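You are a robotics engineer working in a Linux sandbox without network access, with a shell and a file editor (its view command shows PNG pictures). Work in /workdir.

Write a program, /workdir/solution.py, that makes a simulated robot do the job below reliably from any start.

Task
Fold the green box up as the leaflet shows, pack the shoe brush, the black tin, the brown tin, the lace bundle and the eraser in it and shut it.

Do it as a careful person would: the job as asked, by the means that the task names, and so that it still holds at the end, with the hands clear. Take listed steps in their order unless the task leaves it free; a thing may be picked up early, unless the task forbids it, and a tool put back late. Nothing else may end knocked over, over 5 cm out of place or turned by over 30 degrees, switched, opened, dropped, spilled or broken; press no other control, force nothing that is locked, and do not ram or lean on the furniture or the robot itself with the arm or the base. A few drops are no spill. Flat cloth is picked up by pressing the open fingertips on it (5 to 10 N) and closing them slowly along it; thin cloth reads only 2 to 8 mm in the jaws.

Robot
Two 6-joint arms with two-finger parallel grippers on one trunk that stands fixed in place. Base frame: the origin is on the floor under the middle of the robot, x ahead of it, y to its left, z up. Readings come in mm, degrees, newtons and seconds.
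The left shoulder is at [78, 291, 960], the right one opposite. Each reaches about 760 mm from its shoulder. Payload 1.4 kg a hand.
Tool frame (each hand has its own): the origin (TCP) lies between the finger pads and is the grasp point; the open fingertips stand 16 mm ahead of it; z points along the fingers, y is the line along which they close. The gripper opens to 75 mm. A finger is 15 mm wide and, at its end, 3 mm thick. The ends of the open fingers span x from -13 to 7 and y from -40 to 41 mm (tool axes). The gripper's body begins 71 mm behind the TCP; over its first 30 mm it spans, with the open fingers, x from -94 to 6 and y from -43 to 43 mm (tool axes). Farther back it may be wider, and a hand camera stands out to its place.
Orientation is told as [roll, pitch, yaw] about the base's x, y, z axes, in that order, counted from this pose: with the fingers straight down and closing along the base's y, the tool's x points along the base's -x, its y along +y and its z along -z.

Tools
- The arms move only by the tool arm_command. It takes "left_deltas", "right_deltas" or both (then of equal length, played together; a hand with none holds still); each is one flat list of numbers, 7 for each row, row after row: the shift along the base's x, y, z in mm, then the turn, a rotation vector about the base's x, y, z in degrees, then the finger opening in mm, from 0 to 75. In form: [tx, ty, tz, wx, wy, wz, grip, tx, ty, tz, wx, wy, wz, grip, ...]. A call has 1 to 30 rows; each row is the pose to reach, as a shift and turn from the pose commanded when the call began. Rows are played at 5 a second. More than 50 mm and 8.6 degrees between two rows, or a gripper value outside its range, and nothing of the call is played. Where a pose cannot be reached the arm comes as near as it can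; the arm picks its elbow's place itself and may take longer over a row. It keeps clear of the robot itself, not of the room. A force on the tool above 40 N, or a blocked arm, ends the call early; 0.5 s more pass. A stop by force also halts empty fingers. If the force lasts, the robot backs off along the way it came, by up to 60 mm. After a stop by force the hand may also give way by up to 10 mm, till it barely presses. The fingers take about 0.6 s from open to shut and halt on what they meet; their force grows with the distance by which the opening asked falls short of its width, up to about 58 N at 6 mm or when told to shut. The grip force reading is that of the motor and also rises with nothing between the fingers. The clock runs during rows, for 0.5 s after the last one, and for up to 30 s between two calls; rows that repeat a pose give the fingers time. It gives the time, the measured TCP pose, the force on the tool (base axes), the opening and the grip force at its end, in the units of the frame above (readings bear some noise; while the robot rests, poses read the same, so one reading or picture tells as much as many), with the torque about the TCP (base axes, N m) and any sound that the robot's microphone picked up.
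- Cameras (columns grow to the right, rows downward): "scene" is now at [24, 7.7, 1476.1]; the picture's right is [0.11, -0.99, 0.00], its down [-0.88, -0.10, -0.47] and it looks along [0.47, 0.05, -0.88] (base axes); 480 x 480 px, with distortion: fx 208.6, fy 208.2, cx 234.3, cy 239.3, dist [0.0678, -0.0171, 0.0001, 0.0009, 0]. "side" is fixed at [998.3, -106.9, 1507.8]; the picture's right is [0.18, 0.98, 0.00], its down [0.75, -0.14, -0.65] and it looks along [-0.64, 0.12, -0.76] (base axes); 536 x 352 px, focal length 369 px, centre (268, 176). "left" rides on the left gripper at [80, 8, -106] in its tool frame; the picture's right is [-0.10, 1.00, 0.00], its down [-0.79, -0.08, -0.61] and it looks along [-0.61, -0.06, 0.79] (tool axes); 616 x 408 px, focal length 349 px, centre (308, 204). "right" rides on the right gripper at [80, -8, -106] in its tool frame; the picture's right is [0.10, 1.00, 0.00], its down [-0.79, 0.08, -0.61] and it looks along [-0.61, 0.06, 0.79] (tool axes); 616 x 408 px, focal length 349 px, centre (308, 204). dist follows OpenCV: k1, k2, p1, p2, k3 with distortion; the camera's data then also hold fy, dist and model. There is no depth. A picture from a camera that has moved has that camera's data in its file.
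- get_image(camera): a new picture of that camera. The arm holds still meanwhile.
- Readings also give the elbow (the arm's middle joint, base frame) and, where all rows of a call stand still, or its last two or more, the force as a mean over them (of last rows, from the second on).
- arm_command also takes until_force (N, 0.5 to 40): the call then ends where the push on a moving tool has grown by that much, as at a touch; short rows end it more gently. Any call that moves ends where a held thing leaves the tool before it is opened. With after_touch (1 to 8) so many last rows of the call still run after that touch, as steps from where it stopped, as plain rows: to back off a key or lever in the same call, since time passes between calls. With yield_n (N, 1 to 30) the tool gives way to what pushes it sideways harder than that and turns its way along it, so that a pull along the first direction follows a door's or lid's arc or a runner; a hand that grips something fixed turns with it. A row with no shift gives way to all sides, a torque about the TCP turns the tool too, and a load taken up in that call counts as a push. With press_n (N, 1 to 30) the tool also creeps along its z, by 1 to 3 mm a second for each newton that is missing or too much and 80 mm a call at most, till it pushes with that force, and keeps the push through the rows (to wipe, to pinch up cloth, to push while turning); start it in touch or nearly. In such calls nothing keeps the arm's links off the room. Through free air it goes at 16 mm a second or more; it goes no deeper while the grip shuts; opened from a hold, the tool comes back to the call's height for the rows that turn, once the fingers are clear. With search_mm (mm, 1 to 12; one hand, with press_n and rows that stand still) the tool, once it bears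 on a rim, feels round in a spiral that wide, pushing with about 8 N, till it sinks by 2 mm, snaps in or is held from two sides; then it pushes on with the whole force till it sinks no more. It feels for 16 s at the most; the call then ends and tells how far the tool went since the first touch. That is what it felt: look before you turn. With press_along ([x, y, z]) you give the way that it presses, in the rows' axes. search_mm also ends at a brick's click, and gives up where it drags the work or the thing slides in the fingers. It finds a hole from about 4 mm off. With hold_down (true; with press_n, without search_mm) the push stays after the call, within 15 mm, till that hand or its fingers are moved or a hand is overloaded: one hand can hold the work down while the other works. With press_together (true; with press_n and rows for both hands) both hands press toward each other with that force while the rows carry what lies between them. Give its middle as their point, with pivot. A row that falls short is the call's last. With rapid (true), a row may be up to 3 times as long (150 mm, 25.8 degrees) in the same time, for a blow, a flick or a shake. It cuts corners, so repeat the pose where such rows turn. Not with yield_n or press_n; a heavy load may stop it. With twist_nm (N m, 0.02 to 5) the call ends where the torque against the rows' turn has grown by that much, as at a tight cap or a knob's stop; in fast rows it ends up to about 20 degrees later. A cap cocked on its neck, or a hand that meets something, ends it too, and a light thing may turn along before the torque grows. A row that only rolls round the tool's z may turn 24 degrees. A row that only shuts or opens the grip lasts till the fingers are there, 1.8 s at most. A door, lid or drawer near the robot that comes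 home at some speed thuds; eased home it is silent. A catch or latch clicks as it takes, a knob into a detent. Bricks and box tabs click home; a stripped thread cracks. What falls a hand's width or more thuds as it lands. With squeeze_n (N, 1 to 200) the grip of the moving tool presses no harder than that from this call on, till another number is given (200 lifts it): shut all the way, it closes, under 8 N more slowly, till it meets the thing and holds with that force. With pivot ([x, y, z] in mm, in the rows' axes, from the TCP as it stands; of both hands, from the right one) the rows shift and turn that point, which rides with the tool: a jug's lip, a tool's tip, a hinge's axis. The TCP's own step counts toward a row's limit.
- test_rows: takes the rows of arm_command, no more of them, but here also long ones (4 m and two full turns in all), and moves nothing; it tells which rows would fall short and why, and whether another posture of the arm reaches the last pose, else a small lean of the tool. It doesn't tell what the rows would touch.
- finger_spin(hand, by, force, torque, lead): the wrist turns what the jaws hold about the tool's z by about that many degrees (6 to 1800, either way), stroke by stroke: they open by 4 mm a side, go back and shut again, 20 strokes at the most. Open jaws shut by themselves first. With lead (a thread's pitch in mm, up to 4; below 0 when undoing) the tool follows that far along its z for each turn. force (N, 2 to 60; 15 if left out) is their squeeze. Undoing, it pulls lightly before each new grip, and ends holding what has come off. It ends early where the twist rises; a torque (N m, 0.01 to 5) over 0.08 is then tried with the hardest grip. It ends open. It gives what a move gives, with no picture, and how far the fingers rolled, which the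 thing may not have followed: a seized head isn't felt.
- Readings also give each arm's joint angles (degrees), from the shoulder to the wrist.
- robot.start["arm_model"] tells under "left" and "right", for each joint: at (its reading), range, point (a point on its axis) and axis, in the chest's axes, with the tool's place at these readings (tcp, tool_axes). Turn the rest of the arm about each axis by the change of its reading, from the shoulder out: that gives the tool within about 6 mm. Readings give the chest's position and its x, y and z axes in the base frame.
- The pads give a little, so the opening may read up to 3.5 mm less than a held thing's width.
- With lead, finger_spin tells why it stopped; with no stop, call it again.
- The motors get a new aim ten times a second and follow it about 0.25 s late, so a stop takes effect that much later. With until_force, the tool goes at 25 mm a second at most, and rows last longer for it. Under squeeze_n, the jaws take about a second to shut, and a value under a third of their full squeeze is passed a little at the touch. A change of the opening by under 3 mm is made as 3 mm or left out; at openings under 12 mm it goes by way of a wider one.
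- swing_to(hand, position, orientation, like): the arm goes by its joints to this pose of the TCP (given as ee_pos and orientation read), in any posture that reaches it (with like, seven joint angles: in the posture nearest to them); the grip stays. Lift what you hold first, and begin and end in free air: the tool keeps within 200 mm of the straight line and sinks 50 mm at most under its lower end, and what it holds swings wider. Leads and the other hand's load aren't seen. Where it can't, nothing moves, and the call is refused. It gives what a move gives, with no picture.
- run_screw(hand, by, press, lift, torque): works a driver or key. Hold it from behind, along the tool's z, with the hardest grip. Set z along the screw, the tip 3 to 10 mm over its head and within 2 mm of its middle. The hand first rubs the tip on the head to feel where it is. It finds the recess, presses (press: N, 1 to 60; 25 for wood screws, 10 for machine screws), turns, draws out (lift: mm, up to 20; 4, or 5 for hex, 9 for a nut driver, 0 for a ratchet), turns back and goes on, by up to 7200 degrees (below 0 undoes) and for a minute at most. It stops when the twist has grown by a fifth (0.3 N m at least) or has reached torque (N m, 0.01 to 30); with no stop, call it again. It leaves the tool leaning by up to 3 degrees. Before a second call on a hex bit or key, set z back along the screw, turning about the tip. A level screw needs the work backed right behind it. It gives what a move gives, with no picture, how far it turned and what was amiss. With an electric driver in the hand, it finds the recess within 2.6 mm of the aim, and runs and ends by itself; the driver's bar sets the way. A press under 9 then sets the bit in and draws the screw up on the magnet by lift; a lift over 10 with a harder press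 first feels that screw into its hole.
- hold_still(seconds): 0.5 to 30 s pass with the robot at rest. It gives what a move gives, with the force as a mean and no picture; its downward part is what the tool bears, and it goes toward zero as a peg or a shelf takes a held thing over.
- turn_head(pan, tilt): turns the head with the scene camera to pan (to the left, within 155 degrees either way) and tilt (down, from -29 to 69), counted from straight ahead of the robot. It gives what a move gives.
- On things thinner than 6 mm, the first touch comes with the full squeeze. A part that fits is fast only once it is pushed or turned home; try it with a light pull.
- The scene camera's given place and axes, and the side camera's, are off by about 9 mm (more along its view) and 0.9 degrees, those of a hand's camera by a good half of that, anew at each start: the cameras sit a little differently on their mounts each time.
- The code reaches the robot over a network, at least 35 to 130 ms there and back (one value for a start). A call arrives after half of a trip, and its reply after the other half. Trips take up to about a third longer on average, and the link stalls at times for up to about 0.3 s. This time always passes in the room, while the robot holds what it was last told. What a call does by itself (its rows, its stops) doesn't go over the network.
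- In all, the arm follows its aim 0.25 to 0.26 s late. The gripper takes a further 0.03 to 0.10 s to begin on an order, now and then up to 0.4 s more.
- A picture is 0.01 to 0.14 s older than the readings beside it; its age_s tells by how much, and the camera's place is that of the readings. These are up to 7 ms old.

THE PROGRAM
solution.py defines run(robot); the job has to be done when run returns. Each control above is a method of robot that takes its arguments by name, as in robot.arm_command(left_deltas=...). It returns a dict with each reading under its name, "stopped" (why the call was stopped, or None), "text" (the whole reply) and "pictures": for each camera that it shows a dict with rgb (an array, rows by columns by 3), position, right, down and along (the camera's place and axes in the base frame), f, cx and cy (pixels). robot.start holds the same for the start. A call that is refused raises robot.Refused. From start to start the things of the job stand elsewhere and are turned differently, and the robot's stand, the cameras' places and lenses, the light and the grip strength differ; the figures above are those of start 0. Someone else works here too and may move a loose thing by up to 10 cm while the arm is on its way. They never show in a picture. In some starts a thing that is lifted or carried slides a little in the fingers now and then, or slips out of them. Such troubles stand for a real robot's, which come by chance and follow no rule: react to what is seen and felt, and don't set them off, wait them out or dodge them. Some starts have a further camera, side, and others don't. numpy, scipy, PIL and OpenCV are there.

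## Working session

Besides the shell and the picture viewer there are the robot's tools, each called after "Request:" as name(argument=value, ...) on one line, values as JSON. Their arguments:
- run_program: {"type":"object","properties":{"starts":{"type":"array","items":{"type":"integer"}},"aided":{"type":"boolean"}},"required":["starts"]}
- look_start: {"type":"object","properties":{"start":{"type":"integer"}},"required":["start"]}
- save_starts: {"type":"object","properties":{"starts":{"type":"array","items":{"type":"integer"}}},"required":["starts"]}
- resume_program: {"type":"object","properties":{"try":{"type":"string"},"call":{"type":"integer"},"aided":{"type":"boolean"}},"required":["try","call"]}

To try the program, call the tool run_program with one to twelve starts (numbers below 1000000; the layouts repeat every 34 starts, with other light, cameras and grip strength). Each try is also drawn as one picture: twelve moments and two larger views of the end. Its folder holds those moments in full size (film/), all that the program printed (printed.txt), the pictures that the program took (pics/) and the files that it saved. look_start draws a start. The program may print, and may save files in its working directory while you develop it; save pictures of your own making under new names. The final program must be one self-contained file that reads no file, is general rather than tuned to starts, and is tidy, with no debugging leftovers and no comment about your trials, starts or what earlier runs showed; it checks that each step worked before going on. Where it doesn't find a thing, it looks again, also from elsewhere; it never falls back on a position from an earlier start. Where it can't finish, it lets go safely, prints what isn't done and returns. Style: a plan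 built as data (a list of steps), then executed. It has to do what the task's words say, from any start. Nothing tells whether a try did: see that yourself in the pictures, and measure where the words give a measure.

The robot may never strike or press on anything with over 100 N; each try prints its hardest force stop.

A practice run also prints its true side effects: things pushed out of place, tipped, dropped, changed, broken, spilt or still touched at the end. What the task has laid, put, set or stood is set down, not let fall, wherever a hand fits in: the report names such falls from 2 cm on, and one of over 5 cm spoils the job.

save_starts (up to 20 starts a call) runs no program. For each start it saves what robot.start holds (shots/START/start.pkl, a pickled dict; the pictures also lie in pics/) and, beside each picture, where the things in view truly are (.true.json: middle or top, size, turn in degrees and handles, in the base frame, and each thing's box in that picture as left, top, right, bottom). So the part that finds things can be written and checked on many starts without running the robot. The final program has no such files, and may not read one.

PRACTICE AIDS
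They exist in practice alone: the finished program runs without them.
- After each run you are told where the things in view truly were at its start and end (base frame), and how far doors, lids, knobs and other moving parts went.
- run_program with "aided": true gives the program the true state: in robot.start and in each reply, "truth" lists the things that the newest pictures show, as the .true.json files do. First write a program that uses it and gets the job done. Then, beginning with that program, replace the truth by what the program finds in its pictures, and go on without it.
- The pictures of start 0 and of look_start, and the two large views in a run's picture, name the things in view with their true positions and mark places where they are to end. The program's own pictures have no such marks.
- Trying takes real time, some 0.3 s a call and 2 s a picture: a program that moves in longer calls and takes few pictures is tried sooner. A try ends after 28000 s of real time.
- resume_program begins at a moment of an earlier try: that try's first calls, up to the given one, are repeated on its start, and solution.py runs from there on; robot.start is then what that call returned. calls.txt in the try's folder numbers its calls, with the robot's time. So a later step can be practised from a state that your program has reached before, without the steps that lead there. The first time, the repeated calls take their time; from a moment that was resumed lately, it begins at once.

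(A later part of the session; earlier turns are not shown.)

Request:
run_program(starts=[0,5,7,8,14,20,27,33], aided=true)

```text
start 0: the program crashed; ended at 302 s after 153 calls; force stops 0; side effects: none; picture: runs/068_start0/film.png
truly, at the start (base frame, mm): green box middle [334.0, 229.0, 741.0], turned 37.0 degrees; shoe brush middle [620.0, -55.0, 760.0], turned -33.0 degrees; green box inside top [333.0, 230.0, 743.0], turned 37.0 degrees; black tin middle [635.0, 49.0, 759.0], turned -33.0 degrees; brown tin middle [710.0, -1.0, 759.0], turned -33.0 degrees; lace bundle middle [532.0, -117.0, 758.0], turned -33.0 degrees; eraser middle [614.0, -171.0, 759.0], turned -33.0 degrees; green box left side middle [232.0, 151.0, 741.0], turned to 0.0 degrees (shut 90.0, open 0.0); green box left front ear middle [304.0, 58.0, 741.0], turned to -0.0 degrees (shut 90.0, open 0.0); green box front wall middle [406.0, 135.0, 741.0], turned to -0.0 degrees (shut 90.0, open 0.0); green box wall top middle [424.0, 111.0, 741.0], turned to -0.0 degrees (shut 90.0, open 0.0); green box inner wall middle [442.0, 88.0, 741.0], turned to -0.0 degrees (shut 90.0, open 0.0); green box left back ear middle [161.0, 244.0, 741.0], turned to 0.0 degrees (shut 90.0, open 0.0); green box back wall middle [262.0, 323.0, 741.0], turned to -0.0 degrees (shut 90.0, open 0.0); green box right side middle [436.0, 307.0, 741.0], turned to 0.0 degrees (shut 90.0, open 0.0); green box right front ear middle [507.0, 213.0, 741.0], turned to -0.0 degrees (shut 90.0, open 0.0)
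truly, at the end (base frame, mm): green box middle [334.0, 229.0, 741.0], turned 37.0 degrees; shoe brush middle [620.0, -55.0, 760.0], turned -33.0 degrees; green box inside top [333.0, 230.0, 743.0], turned 37.0 degrees; black tin middle [635.0, 49.0, 759.0], turned -33.0 degrees; brown tin middle [710.0, -1.0, 759.0], turned -33.0 degrees; lace bundle middle [532.0, -117.0, 758.0], turned -33.0 degrees; eraser middle [614.0, -171.0, 759.0], turned -33.0 degrees; green box lid middle [193.0, 412.0, 741.0], turned to 0.0 degrees (shut 90.0, open 0.0); green box right lid wing middle [285.0, 487.0, 741.0], turned to 0.0 degrees (shut 90.0, open 0.0); green box lid flap middle [127.0, 499.0, 741.0], turned to 0.0 degrees (shut 90.0, open 0.0); green box back wall middle [262.0, 323.0, 741.0], turned to -0.0 degrees (shut 90.0, open 0.0); green box right back ear middle [364.0, 400.0, 741.0], turned to 0.0 degrees (shut 90.0, open 0.0); green box left lid wing middle [98.0, 344.0, 741.0], turned to 0.0 degrees (shut 90.0, open 0.0); green box left back ear middle [161.0, 244.0, 741.0], turned to 0.0 degrees (shut 90.0, open 0.0); yellow duster middle [370.0, 666.0, 756.0], its own corners [[408.0, 772.0, 741.0], [469.0, 674.0, 741.0], [448.0, 602.0, 771.0], [288.0, 590.0, 741.0]], 36% lying open; green box right side middle [436.0, 307.0, 741.0], turned to 0.0 degrees (shut 90.0, open 0.0)
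truly, parts that move: green box left side turns from 90 (shut) to 0 (open) degrees: 0 at the start, 0 to 0 on the way, 0 at the end; green box left front ear turns from 90 (shut) to 0 (open) degrees: -0 at the start, -0 to -0 on the way, -0 at the end; green box front wall turns from 90 (shut) to 0 (open) degrees: -0 at the start, -0 to -0 on the way, -0 at the end; green box wall top turns from 90 (shut) to 0 (open) degrees: -0 at the start, -0 to -0 on the way, -0 at the end; green box inner wall turns from 90 (shut) to 0 (open) degrees: -0 at the start, -0 to -0 on the way, -0 at the end; green box left back ear turns from 90 (shut) to 0 (open) degrees: 0 at the start, 0 to 0 on the way, 0 at the end; green box back wall turns from 90 (shut) to 0 (open) degrees: -0 at the start, -0 to -0 on the way, -0 at the end; green box right side turns from 90 (shut) to 0 (open) degrees: 0 at the start, 0 to 0 on the way, 0 at the end
Traceback (most recent call last):
  File "solution.py", line 16, in run
    B.get_ready();g=r.T['green box'];print('box',B.box.where-[*g['centre'][:2],g['yaw']],time.process_time()-t,len(r.log),np.array([r.ti,r.ta,r.na]))
    ~~~~~~~~~~~^^
  File "/workdir/src/h_watching.py", line 103, in get_ready
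    raise Trouble("the arms could not be measured on the blank")
dv.Trouble: the arms could not be measured on the blank

start 5: the program crashed; ended at 119 s after 56 calls; force stops 0; side effects: none; picture: runs/068_start5/film.png
truly, at the start (base frame, mm): green box middle [292.0, 162.0, 741.0], turned 47.0 degrees; shoe brush middle [493.0, -93.0, 760.0], turned -44.0 degrees; green box inside top [290.0, 163.0, 743.0], turned 47.0 degrees; black tin middle [527.0, 6.0, 759.0], turned -44.0 degrees; brown tin middle [592.0, -56.0, 759.0], turned -44.0 degrees; lace bundle middle [395.0, -137.0, 758.0], turned -44.0 degrees; eraser middle [466.0, -205.0, 759.0], turned -44.0 degrees; green box left front ear middle [292.0, -12.0, 741.0], turned to -0.0 degrees (shut 90.0, open 0.0); goods board middle [490.0, -97.0, 744.0], turned -44.0 degrees; green box front wall middle [379.0, 82.0, 741.0], turned to -0.0 degrees (shut 90.0, open 0.0); green box inner wall middle [422.0, 42.0, 741.0], turned to -0.0 degrees (shut 90.0, open 0.0); green box left side middle [205.0, 67.0, 741.0], turned to 0.0 degrees (shut 90.0, open 0.0); green box wall top middle [401.0, 61.0, 741.0], turned to -0.0 degrees (shut 90.0, open 0.0); green box right side middle [378.0, 256.0, 741.0], turned to 0.0 degrees (shut 90.0, open 0.0); green box back wall middle [204.0, 242.0, 741.0], turned to -0.0 degrees (shut 90.0, open 0.0); green box right front ear middle [465.0, 176.0, 741.0], turned to -0.0 degrees (shut 90.0, open 0.0)
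truly, at the end (base frame, mm): green box middle [292.0, 162.0, 741.0], turned 47.0 degrees; shoe brush middle [493.0, -93.0, 760.0], turned -44.0 degrees; green box inside top [290.0, 163.0, 743.0], turned 47.0 degrees; black tin middle [527.0, 6.0, 759.0], turned -44.0 degrees; brown tin middle [592.0, -56.0, 759.0], turned -44.0 degrees; lace bundle middle [395.0, -137.0, 758.0], turned -44.0 degrees; eraser middle [466.0, -205.0, 759.0], turned -44.0 degrees; goods board middle [490.0, -97.0, 744.0], turned -44.0 degrees; green box right lid wing middle [198.0, 407.0, 741.0], turned to 0.0 degrees (shut 90.0, open 0.0); green box right back ear middle [291.0, 335.0, 741.0], turned to 0.0 degrees (shut 90.0, open 0.0); yellow duster middle [264.0, 631.0, 756.0], its own corners [[302.0, 736.0, 741.0], [363.0, 638.0, 741.0], [342.0, 566.0, 771.0], [182.0, 555.0, 741.0]], 36% lying open; green box inner wall middle [422.0, 42.0, 741.0], turned to -0.0 degrees (shut 90.0, open 0.0); green box left front ear middle [292.0, -12.0, 741.0], turned to -0.0 degrees (shut 90.0, open 0.0); green box lid middle [121.0, 318.0, 741.0], turned to 0.0 degrees (shut 90.0, open 0.0); green box wall top middle [401.0, 61.0, 741.0], turned to -0.0 degrees (shut 90.0, open 0.0); green box back wall middle [204.0, 242.0, 741.0], turned to -0.0 degrees (shut 90.0, open 0.0)
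truly, parts that move: green box left front ear turns from 90 (shut) to 0 (open) degrees: -0 at the start, -0 to -0 on the way, -0 at the end; green box front wall turns from 90 (shut) to 0 (open) degrees: -0 at the start, -0 to -0 on the way, -0 at the end; green box inner wall turns from 90 (shut) to 0 (open) degrees: -0 at the start, -0 to -0 on the way, -0 at the end; green box left side turns from 90 (shut) to 0 (open) degrees: 0 at the start, 0 to 0 on the way, 0 at the end; green box wall top turns from 90 (shut) to 0 (open) degrees: -0 at the start, -0 to -0 on the way, -0 at the end; green box right side turns from 90 (shut) to 0 (open) degrees: 0 at the start, 0 to 0 on the way, 0 at the end; green box back wall turns from 90 (shut) to 0 (open) degrees: -0 at the start, -0 to -0 on the way, -0 at the end; green box right front ear turns from 90 (shut) to 0 (open) degrees: -0 at the start, -0 to -0 on the way, -0 at the end
box [-1.9 -1.6  0.5] 6.524655635 19 [ 22.8 118.3 422. ]
Traceback (most recent call last):
  File "solution.py", line 20, in run
    if len(a): B.travel(B.right,a[ax[:,2,2].argmin()],75,[]);B.picture('right')
               ~~~~~~~~^^^^^^^^^^^^^^^^^^^^^^^^^^^^^^^^^^^^^
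  File "/workdir/src/d_motion.py", line 187, in travel
    self.play({hand: [(a, grip, np.zeros(6)) for a in path]})
    ~~~~~~~~~^^^^^^^^^^^^^^^^^^^^^^^^^^^^^^^^^^^^^^^^^^^^^^^^
  File "/workdir/src/d_motion.py", line 136, in play
    raise Trouble(f"a move was cut short: {stopped or short[0]}")
dv.Trouble: a move was cut short: stopped in row 16 (right hand): the arm was blocked; the commanded pose is now the measured one

start 7: the program crashed; ended at 98 s after 50 calls; force stops 0; side effects: none; picture: runs/068_start7/film.png
truly, at the start (base frame, mm): green box middle [278.0, 148.0, 741.0], turned 39.0 degrees; shoe brush middle [539.0, -106.0, 760.0], turned -53.0 degrees; green box inside top [277.0, 149.0, 743.0], turned 39.0 degrees; black tin middle [587.0, -13.0, 759.0], turned -53.0 degrees; brown tin middle [641.0, -84.0, 759.0], turned -53.0 degrees; lace bundle middle [435.0, -134.0, 758.0], turned -53.0 degrees; eraser middle [494.0, -212.0, 759.0], turned -53.0 degrees; green box front wall middle [352.0, 56.0, 741.0], turned to -0.0 degrees (shut 90.0, open 0.0); green box wall top middle [371.0, 33.0, 741.0], turned to -0.0 degrees (shut 90.0, open 0.0); green box inner wall middle [390.0, 10.0, 741.0], turned to -0.0 degrees (shut 90.0, open 0.0); green box right side middle [377.0, 229.0, 741.0], turned to 0.0 degrees (shut 90.0, open 0.0); green box left side middle [178.0, 67.0, 741.0], turned to 0.0 degrees (shut 90.0, open 0.0); green box right front ear middle [451.0, 138.0, 741.0], turned to -0.0 degrees (shut 90.0, open 0.0); green box left front ear middle [253.0, -24.0, 741.0], turned to -0.0 degrees (shut 90.0, open 0.0); green box back wall middle [203.0, 240.0, 741.0], turned to -0.0 degrees (shut 90.0, open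 0.0); goods board middle [535.0, -109.0, 744.0], turned -53.0 degrees
truly, at the end (base frame, mm): green box middle [278.0, 148.0, 741.0], turned 39.0 degrees; shoe brush middle [539.0, -106.0, 760.0], turned -53.0 degrees; green box inside top [277.0, 149.0, 743.0], turned 39.0 degrees; black tin middle [587.0, -13.0, 759.0], turned -53.0 degrees; brown tin middle [641.0, -84.0, 759.0], turned -53.0 degrees; lace bundle middle [435.0, -134.0, 758.0], turned -53.0 degrees; eraser middle [494.0, -212.0, 759.0], turned -53.0 degrees; goods board middle [535.0, -109.0, 744.0], turned -53.0 degrees; green box right lid wing middle [221.0, 404.0, 741.0], turned to 0.0 degrees (shut 90.0, open 0.0); green box inner wall middle [390.0, 10.0, 741.0], turned to -0.0 degrees (shut 90.0, open 0.0); yellow duster middle [264.0, 631.0, 756.0], its own corners [[302.0, 736.0, 741.0], [363.0, 638.0, 741.0], [342.0, 566.0, 771.0], [182.0, 555.0, 741.0]], 36% lying open; green box lid flap middle [63.0, 411.0, 741.0], turned to 0.0 degrees (shut 90.0, open 0.0); green box lid middle [132.0, 327.0, 741.0], turned to 0.0 degrees (shut 90.0, open 0.0); green box right back ear middle [303.0, 320.0, 741.0], turned to 0.0 degrees (shut 90.0, open 0.0); green box wall top middle [371.0, 33.0, 741.0], turned to -0.0 degrees (shut 90.0, open 0.0); green box back wall middle [203.0, 240.0, 741.0], turned to -0.0 degrees (shut 90.0, open 0.0)
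truly, parts that move: green box front wall turns from 90 (shut) to 0 (open) degrees: -0 at the start, -0 to -0 on the way, -0 at the end; green box wall top turns from 90 (shut) to 0 (open) degrees: -0 at the start, -0 to -0 on the way, -0 at the end; green box inner wall turns from 90 (shut) to 0 (open) degrees: -0 at the start, -0 to -0 on the way, -0 at the end; green box right side turns from 90 (shut) to 0 (open) degrees: 0 at the start, 0 to 0 on the way, 0 at the end; green box left side turns from 90 (shut) to 0 (open) degrees: 0 at the start, 0 to 0 on the way, 0 at the end; green box right front ear turns from 90 (shut) to 0 (open) degrees: -0 at the start, -0 to -0 on the way, -0 at the end; green box left front ear turns from 90 (shut) to 0 (open) degrees: -0 at the start, -0 to -0 on the way, -0 at the end; green box back wall turns from 90 (shut) to 0 (open) degrees: -0 at the start, -0 to -0 on the way, -0 at the end
box [ 4.4 -2.3 -0.4] 6.136618853 19 [ 23.3 107.1 349. ]
Traceback (most recent call last):
  File "solution.py", line 20, in run
    if len(a): B.travel(B.right,a[ax[:,2,2].argmin()],75,[]);B.picture('right')
               ~~~~~~~~^^^^^^^^^^^^^^^^^^^^^^^^^^^^^^^^^^^^^
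  File "/workdir/src/d_motion.py", line 187, in travel
    self.play({hand: [(a, grip, np.zeros(6)) for a in path]})
    ~~~~~~~~~^^^^^^^^^^^^^^^^^^^^^^^^^^^^^^^^^^^^^^^^^^^^^^^^
  File "/workdir/src/d_motion.py", line 136, in play
    raise Trouble(f"a move was cut short: {stopped or short[0]}")
dv.Trouble: a move was cut short: stopped in row 18 (right hand): the arm was blocked; the commanded pose is now the measured one

start 8: the program ran to its end; ended at 134 s after 64 calls; force stops 0; side effects: none; picture: runs/068_start8/film.png
truly, at the start (base frame, mm): green box middle [257.0, 241.0, 741.0], turned 38.0 degrees; shoe brush middle [519.0, -1.0, 760.0], turned 142.0 degrees; green box inside top [256.0, 243.0, 743.0], turned 38.0 degrees; black tin middle [496.0, -103.0, 759.0], turned 142.0 degrees; brown tin middle [425.0, -48.0, 759.0], turned 142.0 degrees; lace bundle middle [612.0, 54.0, 758.0], turned 142.0 degrees; eraser middle [534.0, 114.0, 759.0], turned 142.0 degrees; green box right side middle [358.0, 321.0, 741.0], turned to 0.0 degrees (shut 90.0, open 0.0); green box right front ear middle [430.0, 228.0, 741.0], turned to -0.0 degrees (shut 90.0, open 0.0); green box front wall middle [330.0, 148.0, 741.0], turned to -0.0 degrees (shut 90.0, open 0.0); green box wall top middle [349.0, 125.0, 741.0], turned to -0.0 degrees (shut 90.0, open 0.0); green box right back ear middle [285.0, 413.0, 741.0], turned to 0.0 degrees (shut 90.0, open 0.0); green box inner wall middle [367.0, 102.0, 741.0], turned to -0.0 degrees (shut 90.0, open 0.0); green box back wall middle [184.0, 334.0, 741.0], turned to -0.0 degrees (shut 90.0, open 0.0); yellow left-foot shoe last middle [430.0, -627.0, 1074.0], turned 141.0 degrees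; yellow right-foot shoe last middle [522.0, -536.0, 1074.0], turned 144.0 degrees
truly, at the end (base frame, mm): green box middle [257.0, 241.0, 741.0], turned 38.0 degrees; shoe brush middle [519.0, -1.0, 760.0], turned 142.0 degrees; green box inside top [256.0, 243.0, 743.0], turned 38.0 degrees; black tin middle [496.0, -103.0, 759.0], turned 142.0 degrees; brown tin middle [425.0, -48.0, 759.0], turned 142.0 degrees; lace bundle middle [612.0, 54.0, 758.0], turned 142.0 degrees; eraser middle [534.0, 114.0, 759.0], turned 142.0 degrees; green box right lid wing middle [204.0, 499.0, 741.0], turned to 0.0 degrees (shut 90.0, open 0.0); green box right back ear middle [285.0, 413.0, 741.0], turned to 0.0 degrees (shut 90.0, open 0.0); green box lid middle [114.0, 423.0, 741.0], turned to 0.0 degrees (shut 90.0, open 0.0); green box back wall middle [184.0, 334.0, 741.0], turned to -0.0 degrees (shut 90.0, open 0.0); green box lid flap middle [47.0, 508.0, 741.0], turned to 0.0 degrees (shut 90.0, open 0.0); yellow right-foot shoe last middle [522.0, -536.0, 1074.0], turned 144.0 degrees; green box right side middle [358.0, 321.0, 741.0], turned to 0.0 degrees (shut 90.0, open 0.0); yellow left-foot shoe last middle [430.0, -627.0, 1074.0], turned 141.0 degrees; green box left lid wing middle [19.0, 353.0, 741.0], turned to 0.0 degrees (shut 90.0, open 0.0)
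truly, parts that move: green box right side turns from 90 (shut) to 0 (open) degrees: 0 at the start, 0 to 0 on the way, 0 at the end; green box right front ear turns from 90 (shut) to 0 (open) degrees: -0 at the start, -0 to -0 on the way, -0 at the end; green box front wall turns from 90 (shut) to 0 (open) degrees: -0 at the start, -0 to -0 on the way, -0 at the end; green box wall top turns from 90 (shut) to 0 (open) degrees: -0 at the start, -0 to -0 on the way, -0 at the end; green box right back ear turns from 90 (shut) to 0 (open) degrees: 0 at the start, 0 to 0 on the way, 0 at the end; green box inner wall turns from 90 (shut) to 0 (open) degrees: -0 at the start, -0 to -0 on the way, -0 at the end; green box back wall turns from 90 (shut) to 0 (open) degrees: -0 at the start, -0 to -0 on the way, -0 at the end; green box right lid wing turns from 90 (shut) to 0 (open) degrees: 0 at the start, 0 to 0 on the way, 0 at the end
box [-0.3  0.6 -0.4] 6.246470457 20 [ 26.  121.1 387. ]

start 14: the program crashed; ended at 102 s after 46 calls; force stops 0; side effects: none; picture: runs/068_start14/film.png
truly, at the start (base frame, mm): green box middle [450.0, -56.0, 741.0], turned 8.0 degrees; shoe brush middle [464.0, -441.0, 760.0], turned -104.0 degrees; green box inside top [450.0, -54.0, 743.0], turned 8.0 degrees; black tin middle [567.0, -421.0, 759.0], turned -104.0 degrees; brown tin middle [545.0, -508.0, 759.0], turned -104.0 degrees; lace bundle middle [377.0, -377.0, 758.0], turned -104.0 degrees; eraser middle [353.0, -472.0, 759.0], turned -104.0 degrees; green box left side middle [323.0, -74.0, 741.0], turned to 0.0 degrees (shut 90.0, open 0.0); green box left back ear middle [307.0, 42.0, 741.0], turned to 0.0 degrees (shut 90.0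, open 0.0); green box left front ear middle [340.0, -190.0, 741.0], turned to -0.0 degrees (shut 90.0, open 0.0); green box back wall middle [434.0, 61.0, 741.0], turned to -0.0 degrees (shut 90.0, open 0.0); green box left lid wing middle [301.0, 160.0, 741.0], turned to 0.0 degrees (shut 90.0, open 0.0); yellow right-foot shoe last middle [90.0, -798.0, 1074.0], turned 99.0 degrees; green box front wall middle [467.0, -173.0, 741.0], turned to -0.0 degrees (shut 90.0, open 0.0); green box lid middle [418.0, 173.0, 741.0], turned to 0.0 degrees (shut 90.0, open 0.0); green box wall top middle [471.0, -203.0, 741.0], turned to -0.0 degrees (shut 90.0, open 0.0)
truly, at the end (base frame, mm): green box middle [450.0, -56.0, 741.0], turned 8.0 degrees; shoe brush middle [464.0, -441.0, 760.0], turned -104.0 degrees; green box inside top [450.0, -54.0, 743.0], turned 8.0 degrees; black tin middle [567.0, -421.0, 759.0], turned -104.0 degrees; brown tin middle [545.0, -508.0, 759.0], turned -104.0 degrees; lace bundle middle [377.0, -377.0, 758.0], turned -104.0 degrees; eraser middle [353.0, -472.0, 759.0], turned -104.0 degrees; goods board middle [459.0, -439.0, 744.0], turned -104.0 degrees; green box inner wall middle [475.0, -232.0, 741.0], turned to -0.0 degrees (shut 90.0, open 0.0); green box wall top middle [471.0, -203.0, 741.0], turned to -0.0 degrees (shut 90.0, open 0.0); green box left front ear middle [340.0, -190.0, 741.0], turned to -0.0 degrees (shut 90.0, open 0.0); green box front wall middle [467.0, -173.0, 741.0], turned to -0.0 degrees (shut 90.0, open 0.0); green box lid flap middle [402.0, 280.0, 741.0], turned to 0.0 degrees (shut 90.0, open 0.0); blue sock middle [706.0, -519.0, 743.0], its own corners (two of the hem, then the upper outer ends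) [[647.0, -661.0, 745.0], [777.0, -529.0, 744.0], [722.0, -355.0, 745.0], [664.0, -377.0, 748.0]], the middle of its top edge [693.0, -539.0, 743.0], 100% lying open; green box right front ear middle [594.0, -154.0, 741.0], turned to -0.0 degrees (shut 90.0, open 0.0); green box left side middle [323.0, -74.0, 741.0], turned to 0.0 degrees (shut 90.0, open 0.0)
truly, parts that move: green box left side turns from 90 (shut) to 0 (open) degrees: 0 at the start, 0 to 0 on the way, 0 at the end; green box left back ear turns from 90 (shut) to 0 (open) degrees: 0 at the start, 0 to 0 on the way, 0 at the end; green box left front ear turns from 90 (shut) to 0 (open) degrees: -0 at the start, -0 to -0 on the way, -0 at the end; green box back wall turns from 90 (shut) to 0 (open) degrees: -0 at the start, -0 to -0 on the way, -0 at the end; green box left lid wing turns from 90 (shut) to 0 (open) degrees: 0 at the start, 0 to 0 on the way, 0 at the end; green box front wall turns from 90 (shut) to 0 (open) degrees: -0 at the start, -0 to -0 on the way, -0 at the end; green box lid turns from 90 (shut) to 0 (open) degrees: 0 at the start, 0 to 0 on the way, 0 at the end; green box wall top turns from 90 (shut) to 0 (open) degrees: -0 at the start, -0 to -0 on the way, -0 at the end
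box [-3.3  0.5 -0.2] 6.417906777000001 20 [ 24.9  96.8 381. ]
Traceback (most recent call last):
  File "solution.py", line 20, in run
    if len(a): B.travel(B.right,a[ax[:,2,2].argmin()],75,[]);B.picture('right')
               ~~~~~~~~^^^^^^^^^^^^^^^^^^^^^^^^^^^^^^^^^^^^^
  File "/workdir/src/d_motion.py", line 187, in travel
    self.play({hand: [(a, grip, np.zeros(6)) for a in path]})
    ~~~~~~~~~^^^^^^^^^^^^^^^^^^^^^^^^^^^^^^^^^^^^^^^^^^^^^^^^
  File "/workdir/src/d_motion.py", line 136, in play
    raise Trouble(f"a move was cut short: {stopped or short[0]}")
dv.Trouble: a move was cut short: stopped in row 15 (right hand): the arm was blocked; the commanded pose is now the measured one

start 20: the program crashed; ended at 106 s after 51 calls; force stops 0; side effects: none; picture: runs/068_start20/film.png
truly, at the start (base frame, mm): green box middle [303.0, 166.0, 741.0], turned 43.0 degrees; shoe brush middle [563.0, -101.0, 760.0], turned -37.0 degrees; green box inside top [302.0, 168.0, 743.0], turned 43.0 degrees; black tin middle [585.0, 1.0, 759.0], turned -37.0 degrees; brown tin middle [656.0, -53.0, 759.0], turned -37.0 degrees; lace bundle middle [470.0, -156.0, 758.0], turned -37.0 degrees; eraser middle [548.0, -216.0, 759.0], turned -37.0 degrees; green box right side middle [397.0, 254.0, 741.0], turned to 0.0 degrees (shut 90.0, open 0.0); green box front wall middle [383.0, 80.0, 741.0], turned to -0.0 degrees (shut 90.0, open 0.0); green box right front ear middle [477.0, 168.0, 741.0], turned to -0.0 degrees (shut 90.0, open 0.0); green box wall top middle [404.0, 58.0, 741.0], turned to -0.0 degrees (shut 90.0, open 0.0); green box back wall middle [222.0, 253.0, 741.0], turned to -0.0 degrees (shut 90.0, open 0.0); green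 box inner wall middle [424.0, 36.0, 741.0], turned to -0.0 degrees (shut 90.0, open 0.0); green box right back ear middle [317.0, 340.0, 741.0], turned to 0.0 degrees (shut 90.0, open 0.0); green box left side middle [209.0, 79.0, 741.0], turned to 0.0 degrees (shut 90.0, open 0.0); box leaflet middle [539.0, 351.0, 873.0], turned -42.0 degrees
truly, at the end (base frame, mm): green box middle [303.0, 166.0, 741.0], turned 43.0 degrees; shoe brush middle [563.0, -101.0, 760.0], turned -37.0 degrees; green box inside top [302.0, 168.0, 743.0], turned 43.0 degrees; black tin middle [585.0, 1.0, 759.0], turned -37.0 degrees; brown tin middle [656.0, -53.0, 759.0], turned -37.0 degrees; lace bundle middle [470.0, -156.0, 758.0], turned -37.0 degrees; eraser middle [548.0, -216.0, 759.0], turned -37.0 degrees; goods board middle [560.0, -105.0, 744.0], turned -37.0 degrees; green box right lid wing middle [229.0, 419.0, 741.0], turned to 0.0 degrees (shut 90.0, open 0.0); yellow duster middle [299.0, 595.0, 756.0], its own corners [[337.0, 701.0, 741.0], [398.0, 603.0, 741.0], [378.0, 531.0, 771.0], [217.0, 519.0, 741.0]], 36% lying open; green box lid middle [145.0, 336.0, 741.0], turned to 0.0 degrees (shut 90.0, open 0.0); green box lid flap middle [72.0, 415.0, 741.0], turned to 0.0 degrees (shut 90.0, open 0.0); green box right back ear middle [317.0, 340.0, 741.0], turned to 0.0 degrees (shut 90.0, open 0.0); green box inner wall middle [424.0, 36.0, 741.0], turned to -0.0 degrees (shut 90.0, open 0.0); green box back wall middle [222.0, 253.0, 741.0], turned to -0.0 degrees (shut 90.0, open 0.0); green box wall top middle [404.0, 58.0, 741.0], turned to -0.0 degrees (shut 90.0, open 0.0)
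truly, parts that move: green box right side turns from 90 (shut) to 0 (open) degrees: 0 at the start, 0 to 0 on the way, 0 at the end; green box front wall turns from 90 (shut) to 0 (open) degrees: -0 at the start, -0 to -0 on the way, -0 at the end; green box right front ear turns from 90 (shut) to 0 (open) degrees: -0 at the start, -0 to -0 on the way, -0 at the end; green box wall top turns from 90 (shut) to 0 (open) degrees: -0 at the start, -0 to -0 on the way, -0 at the end; green box back wall turns from 90 (shut) to 0 (open) degrees: -0 at the start, -0 to -0 on the way, -0 at the end; green box inner wall turns from 90 (shut) to 0 (open) degrees: -0 at the start, -0 to -0 on the way, -0 at the end; green box right back ear turns from 90 (shut) to 0 (open) degrees: 0 at the start, 0 to 0 on the way, 0 at the end; green box left side turns from 90 (shut) to 0 (open) degrees: 0 at the start, 0 to 0 on the way, 0 at the end
box [-0.6  0.2 -0.2] 5.9142662239999995 19 [ 23.8 116.2 389. ]
Traceback (most recent call last):
  File "solution.py", line 20, in run
    if len(a): B.travel(B.right,a[ax[:,2,2].argmin()],75,[]);B.picture('right')
               ~~~~~~~~^^^^^^^^^^^^^^^^^^^^^^^^^^^^^^^^^^^^^
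  File "/workdir/src/d_motion.py", line 187, in travel
    self.play({hand: [(a, grip, np.zeros(6)) for a in path]})
    ~~~~~~~~~^^^^^^^^^^^^^^^^^^^^^^^^^^^^^^^^^^^^^^^^^^^^^^^^
  File "/workdir/src/d_motion.py", line 136, in play
    raise Trouble(f"a move was cut short: {stopped or short[0]}")
dv.Trouble: a move was cut short: stopped in row 12 (right hand): the arm was blocked; the commanded pose is now the measured one

start 27: the program crashed; ended at 95 s after 45 calls; force stops 1, the hardest at 40 N; side effects: none; picture: runs/068_start27/film.png
truly, at the start (base frame, mm): green box middle [357.0, 279.0, 741.0], turned 64.0 degrees; shoe brush middle [596.0, 60.0, 760.0], turned -39.0 degrees; green box inside top [355.0, 280.0, 743.0], turned 64.0 degrees; black tin middle [622.0, 162.0, 759.0], turned -39.0 degrees; brown tin middle [691.0, 105.0, 759.0], turned -39.0 degrees; lace bundle middle [502.0, 8.0, 758.0], turned -39.0 degrees; eraser middle [578.0, -54.0, 759.0], turned -39.0 degrees; green box left side middle [301.0, 164.0, 741.0], turned to 0.0 degrees (shut 90.0, open 0.0); green box back wall middle [251.0, 331.0, 741.0], turned to -0.0 degrees (shut 90.0, open 0.0); green box left back ear middle [195.0, 215.0, 741.0], turned to 0.0 degrees (shut 90.0, open 0.0); green box front wall middle [463.0, 227.0, 741.0], turned to -0.0 degrees (shut 90.0, open 0.0); green box left front ear middle [406.0, 112.0, 741.0], turned to -0.0 degrees (shut 90.0, open 0.0); yellow left-foot shoe last middle [501.0, -557.0, 1074.0], turned 141.0 degrees; green box wall top middle [490.0, 214.0, 741.0], turned to -0.0 degrees (shut 90.0, open 0.0); green box right side middle [413.0, 394.0, 741.0], turned to 0.0 degrees (shut 90.0,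 open 0.0); green box inner wall middle [516.0, 201.0, 741.0], turned to -0.0 degrees (shut 90.0, open 0.0)
truly, at the end (base frame, mm): green box middle [357.0, 279.0, 741.0], turned 64.0 degrees; shoe brush middle [596.0, 60.0, 760.0], turned -39.0 degrees; green box inside top [355.0, 280.0, 743.0], turned 64.0 degrees; black tin middle [622.0, 162.0, 759.0], turned -39.0 degrees; brown tin middle [691.0, 105.0, 759.0], turned -39.0 degrees; lace bundle middle [502.0, 8.0, 758.0], turned -39.0 degrees; eraser middle [578.0, -54.0, 759.0], turned -39.0 degrees; green box right lid wing middle [197.0, 487.0, 741.0], turned to 0.0 degrees (shut 90.0, open 0.0); green box right back ear middle [307.0, 445.0, 741.0], turned to 0.0 degrees (shut 90.0, open 0.0); green box lid middle [149.0, 380.0, 741.0], turned to 0.0 degrees (shut 90.0, open 0.0); green box back wall middle [251.0, 331.0, 741.0], turned to -0.0 degrees (shut 90.0, open 0.0); green box lid flap middle [51.0, 428.0, 741.0], turned to 0.0 degrees (shut 90.0, open 0.0); green box right side middle [413.0, 394.0, 741.0], turned to 0.0 degrees (shut 90.0, open 0.0); goods board middle [593.0, 56.0, 744.0], turned -39.0 degrees; green box left lid wing middle [94.0, 276.0, 741.0], turned to 0.0 degrees (shut 90.0, open 0.0); yellow right-foot shoe last middle [592.0, -466.0, 1074.0], turned 144.0 degrees
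truly, parts that move: green box left side turns from 90 (shut) to 0 (open) degrees: 0 at the start, 0 to 0 on the way, 0 at the end; green box back wall turns from 90 (shut) to 0 (open) degrees: -0 at the start, -0 to -0 on the way, -0 at the end; green box left back ear turns from 90 (shut) to 0 (open) degrees: 0 at the start, 0 to 0 on the way, 0 at the end; green box front wall turns from 90 (shut) to 0 (open) degrees: -0 at the start, -0 to -0 on the way, -0 at the end; green box left front ear turns from 90 (shut) to 0 (open) degrees: -0 at the start, -0 to -0 on the way, -0 at the end; green box wall top turns from 90 (shut) to 0 (open) degrees: -0 at the start, -0 to -0 on the way, -0 at the end; green box right side turns from 90 (shut) to 0 (open) degrees: 0 at the start, 0 to 0 on the way, 0 at the end; green box inner wall turns from 90 (shut) to 0 (open) degrees: -0 at the start, -0 to -0 on the way, -0 at the end
box [4.3 7.4 0.6] 6.2979898379999995 20 [ 26.5  88.8 340. ]
Traceback (most recent call last):
  File "solution.py", line 20, in run
    if len(a): B.travel(B.right,a[ax[:,2,2].argmin()],75,[]);B.picture('right')
               ~~~~~~~~^^^^^^^^^^^^^^^^^^^^^^^^^^^^^^^^^^^^^
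  File "/workdir/src/d_motion.py", line 187, in travel
    self.play({hand: [(a, grip, np.zeros(6)) for a in path]})
    ~~~~~~~~~^^^^^^^^^^^^^^^^^^^^^^^^^^^^^^^^^^^^^^^^^^^^^^^^
  File "/workdir/src/d_motion.py", line 136, in play
    raise Trouble(f"a move was cut short: {stopped or short[0]}")
dv.Trouble: a move was cut short: stopped in row 13 (right hand): the force on the tool passed its limit at 40 N (the readings are from after the stop); the commanded pose is now the measured one

start 33: the program crashed; ended at 106 s after 51 calls; force stops 0; side effects: none; picture: runs/068_start33/film.png
truly, at the start (base frame, mm): green box middle [287.0, 140.0, 741.0], turned 52.0 degrees; shoe brush middle [558.0, -110.0, 760.0], turned -40.0 degrees; green box inside top [286.0, 141.0, 743.0], turned 52.0 degrees; black tin middle [584.0, -9.0, 759.0], turned -40.0 degrees; brown tin middle [653.0, -66.0, 759.0], turned -40.0 degrees; lace bundle middle [463.0, -162.0, 758.0], turned -40.0 degrees; eraser middle [538.0, -224.0, 759.0], turned -40.0 degrees; green box left side middle [208.0, 39.0, 741.0], turned to 0.0 degrees (shut 90.0, open 0.0); green box left front ear middle [301.0, -33.0, 741.0], turned to -0.0 degrees (shut 90.0, open 0.0); green box front wall middle [380.0, 68.0, 741.0], turned to -0.0 degrees (shut 90.0, open 0.0); green box wall top middle [404.0, 49.0, 741.0], turned to -0.0 degrees (shut 90.0, open 0.0); green box left back ear middle [116.0, 112.0, 741.0], turned to 0.0 degrees (shut 90.0, open 0.0); green box back wall middle [194.0, 213.0, 741.0], turned to -0.0 degrees (shut 90.0, open 0.0); green box inner wall middle [427.0, 31.0, 741.0], turned to -0.0 degrees (shut 90.0, open 0.0); yellow right-foot shoe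 last middle [522.0, -607.0, 1074.0], turned 144.0 degrees; green box right side middle [366.0, 242.0, 741.0], turned to 0.0 degrees (shut 90.0, open 0.0)
truly, at the end (base frame, mm): green box middle [287.0, 140.0, 741.0], turned 52.0 degrees; shoe brush middle [558.0, -110.0, 760.0], turned -40.0 degrees; green box inside top [286.0, 141.0, 743.0], turned 52.0 degrees; black tin middle [584.0, -9.0, 759.0], turned -40.0 degrees; brown tin middle [653.0, -66.0, 759.0], turned -40.0 degrees; lace bundle middle [463.0, -162.0, 758.0], turned -40.0 degrees; eraser middle [538.0, -224.0, 759.0], turned -40.0 degrees; goods board middle [554.0, -114.0, 744.0], turned -40.0 degrees; green box right lid wing middle [174.0, 378.0, 741.0], turned to 0.0 degrees (shut 90.0, open 0.0); green box right back ear middle [273.0, 314.0, 741.0], turned to 0.0 degrees (shut 90.0, open 0.0); yellow duster middle [264.0, 631.0, 756.0], its own corners [[302.0, 736.0, 741.0], [363.0, 638.0, 741.0], [342.0, 567.0, 771.0], [182.0, 555.0, 741.0]], 36% lying open; green box inner wall middle [427.0, 31.0, 741.0], turned to -0.0 degrees (shut 90.0, open 0.0); green box wall top middle [404.0, 49.0, 741.0], turned to -0.0 degrees (shut 90.0, open 0.0); green box left front ear middle [301.0, -33.0, 741.0], turned to -0.0 degrees (shut 90.0, open 0.0); green box lid middle [104.0, 282.0, 741.0], turned to 0.0 degrees (shut 90.0, open 0.0); green box front wall middle [380.0, 68.0, 741.0], turned to -0.0 degrees (shut 90.0, open 0.0)
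truly, parts that move: green box left side turns from 90 (shut) to 0 (open) degrees: 0 at the start, 0 to 0 on the way, 0 at the end; green box left front ear turns from 90 (shut) to 0 (open) degrees: -0 at the start, -0 to -0 on the way, -0 at the end; green box front wall turns from 90 (shut) to 0 (open) degrees: -0 at the start, -0 to -0 on the way, -0 at the end; green box wall top turns from 90 (shut) to 0 (open) degrees: -0 at the start, -0 to -0 on the way, -0 at the end; green box left back ear turns from 90 (shut) to 0 (open) degrees: 0 at the start, 0 to 0 on the way, 0 at the end; green box back wall turns from 90 (shut) to 0 (open) degrees: -0 at the start, -0 to -0 on the way, -0 at the end; green box inner wall turns from 90 (shut) to 0 (open) degrees: -0 at the start, -0 to -0 on the way, -0 at the end; green box right side turns from 90 (shut) to 0 (open) degrees: 0 at the start, 0 to 0 on the way, 0 at the end
box [-4.6 -5.4  0.1] 6.3342786900000005 19 [ 23.2 113.6 368. ]
Traceback (most recent call last):
  File "solution.py", line 20, in run
    if len(a): B.travel(B.right,a[ax[:,2,2].argmin()],75,[]);B.picture('right')
               ~~~~~~~~^^^^^^^^^^^^^^^^^^^^^^^^^^^^^^^^^^^^^
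  File "/workdir/src/d_motion.py", line 187, in travel
    self.play({hand: [(a, grip, np.zeros(6)) for a in path]})
    ~~~~~~~~~^^^^^^^^^^^^^^^^^^^^^^^^^^^^^^^^^^^^^^^^^^^^^^^^
  File "/workdir/src/d_motion.py", line 136, in play
    raise Trouble(f"a move was cut short: {stopped or short[0]}")
dv.Trouble: a move was cut short: stopped in row 21 (right hand): the arm was blocked (hand on something outside); the commanded pose is now the measured one
```

```bash
cd /workdir; ls; wc -l src/* tools/*; cat solution.py
```

```text
cal0.pkl
cal12.pkl
lay.pkl
pics
runs
shots
solution.py
src
start0
states
tools
v
     92 src/a_geometry.py
    144 src/b_arm.py
     96 src/c_box.py
    190 src/d_motion.py
    295 src/e_sight.py
    320 src/f_folding.py
    245 src/g_strokes.py
    103 src/h_watching.py
      0 tools/__pycache__
     60 tools/cal.py
     20 tools/cal1.py
     29 tools/cal2.py
     18 tools/cal3.py
      5 tools/calls.py
     61 tools/dev.py
     47 tools/dev2.py
     34 tools/dev3.py
     65 tools/dv.py
     24 tools/fake.py
     62 tools/flat.py
     35 tools/geo.py
     31 tools/kin.py
     26 tools/kp.py
     33 tools/lay.py
     14 tools/map.py
     15 tools/mont.py
     40 tools/old_push.txt
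    110 tools/ops.py
     15 tools/plot.py
     20 tools/rep.py
     11 tools/sh.py
     69 tools/tmpl.py
     15 tools/top.py
     21 tools/why.py
   2365 total
import sys,time;sys.path.insert(0,'/workdir/tools')
from dv import *
np.set_printoptions(precision=1,suppress=True,linewidth=200)
class Rec:
    def __init__(s,r): s.r=r;s.start=r.start;s.log=[];s.T={}
    def __getattr__(s,k): return getattr(s.r,k)
    def arm_command(s,**k):
        t=time.time();x=s.r.arm_command(**k);s.ta+=time.time()-t;s.na+=len(k['left_deltas'])//7;return x
    ta=ti=na=0
    def get_image(s,camera):
        t=time.time();x=s.r.get_image(camera=camera);s.ti+=time.time()-t;t=x['truth'];t=t['things'] if isinstance(t,dict) else t;s.T.update({y['name']:y for y in t})
        s.log.append((camera,x['pictures'][camera],dict(s.T),copy.deepcopy(s.B.hands)));return x
def run(robot):
    r=Rec(robot);B=r.B=Watcher(r);t=time.process_time()
    try:
        B.get_ready();g=r.T['green box'];print('box',B.box.where-[*g['centre'][:2],g['yaw']],time.process_time()-t,len(r.log),np.array([r.ti,r.ta,r.na]))
        c=np.array(r.T['shoe brush']['centre'])
        for d in (260,330,400):
            a=B.views(B.right,[c],(d,),40);ax=B.right.camera(a,B.right.errors)[1]
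            if len(a): B.travel(B.right,a[ax[:,2,2].argmin()],75,[]);B.picture('right')
        B.stand_back()
    finally:
        pickle.dump(dict(log=r.log,start=robot.start,state={k:v for k,v in B.__dict__.items() if k!='robot'}),open('rec.pkl','wb'))wc: tools/__pycache__: Is a directory
```

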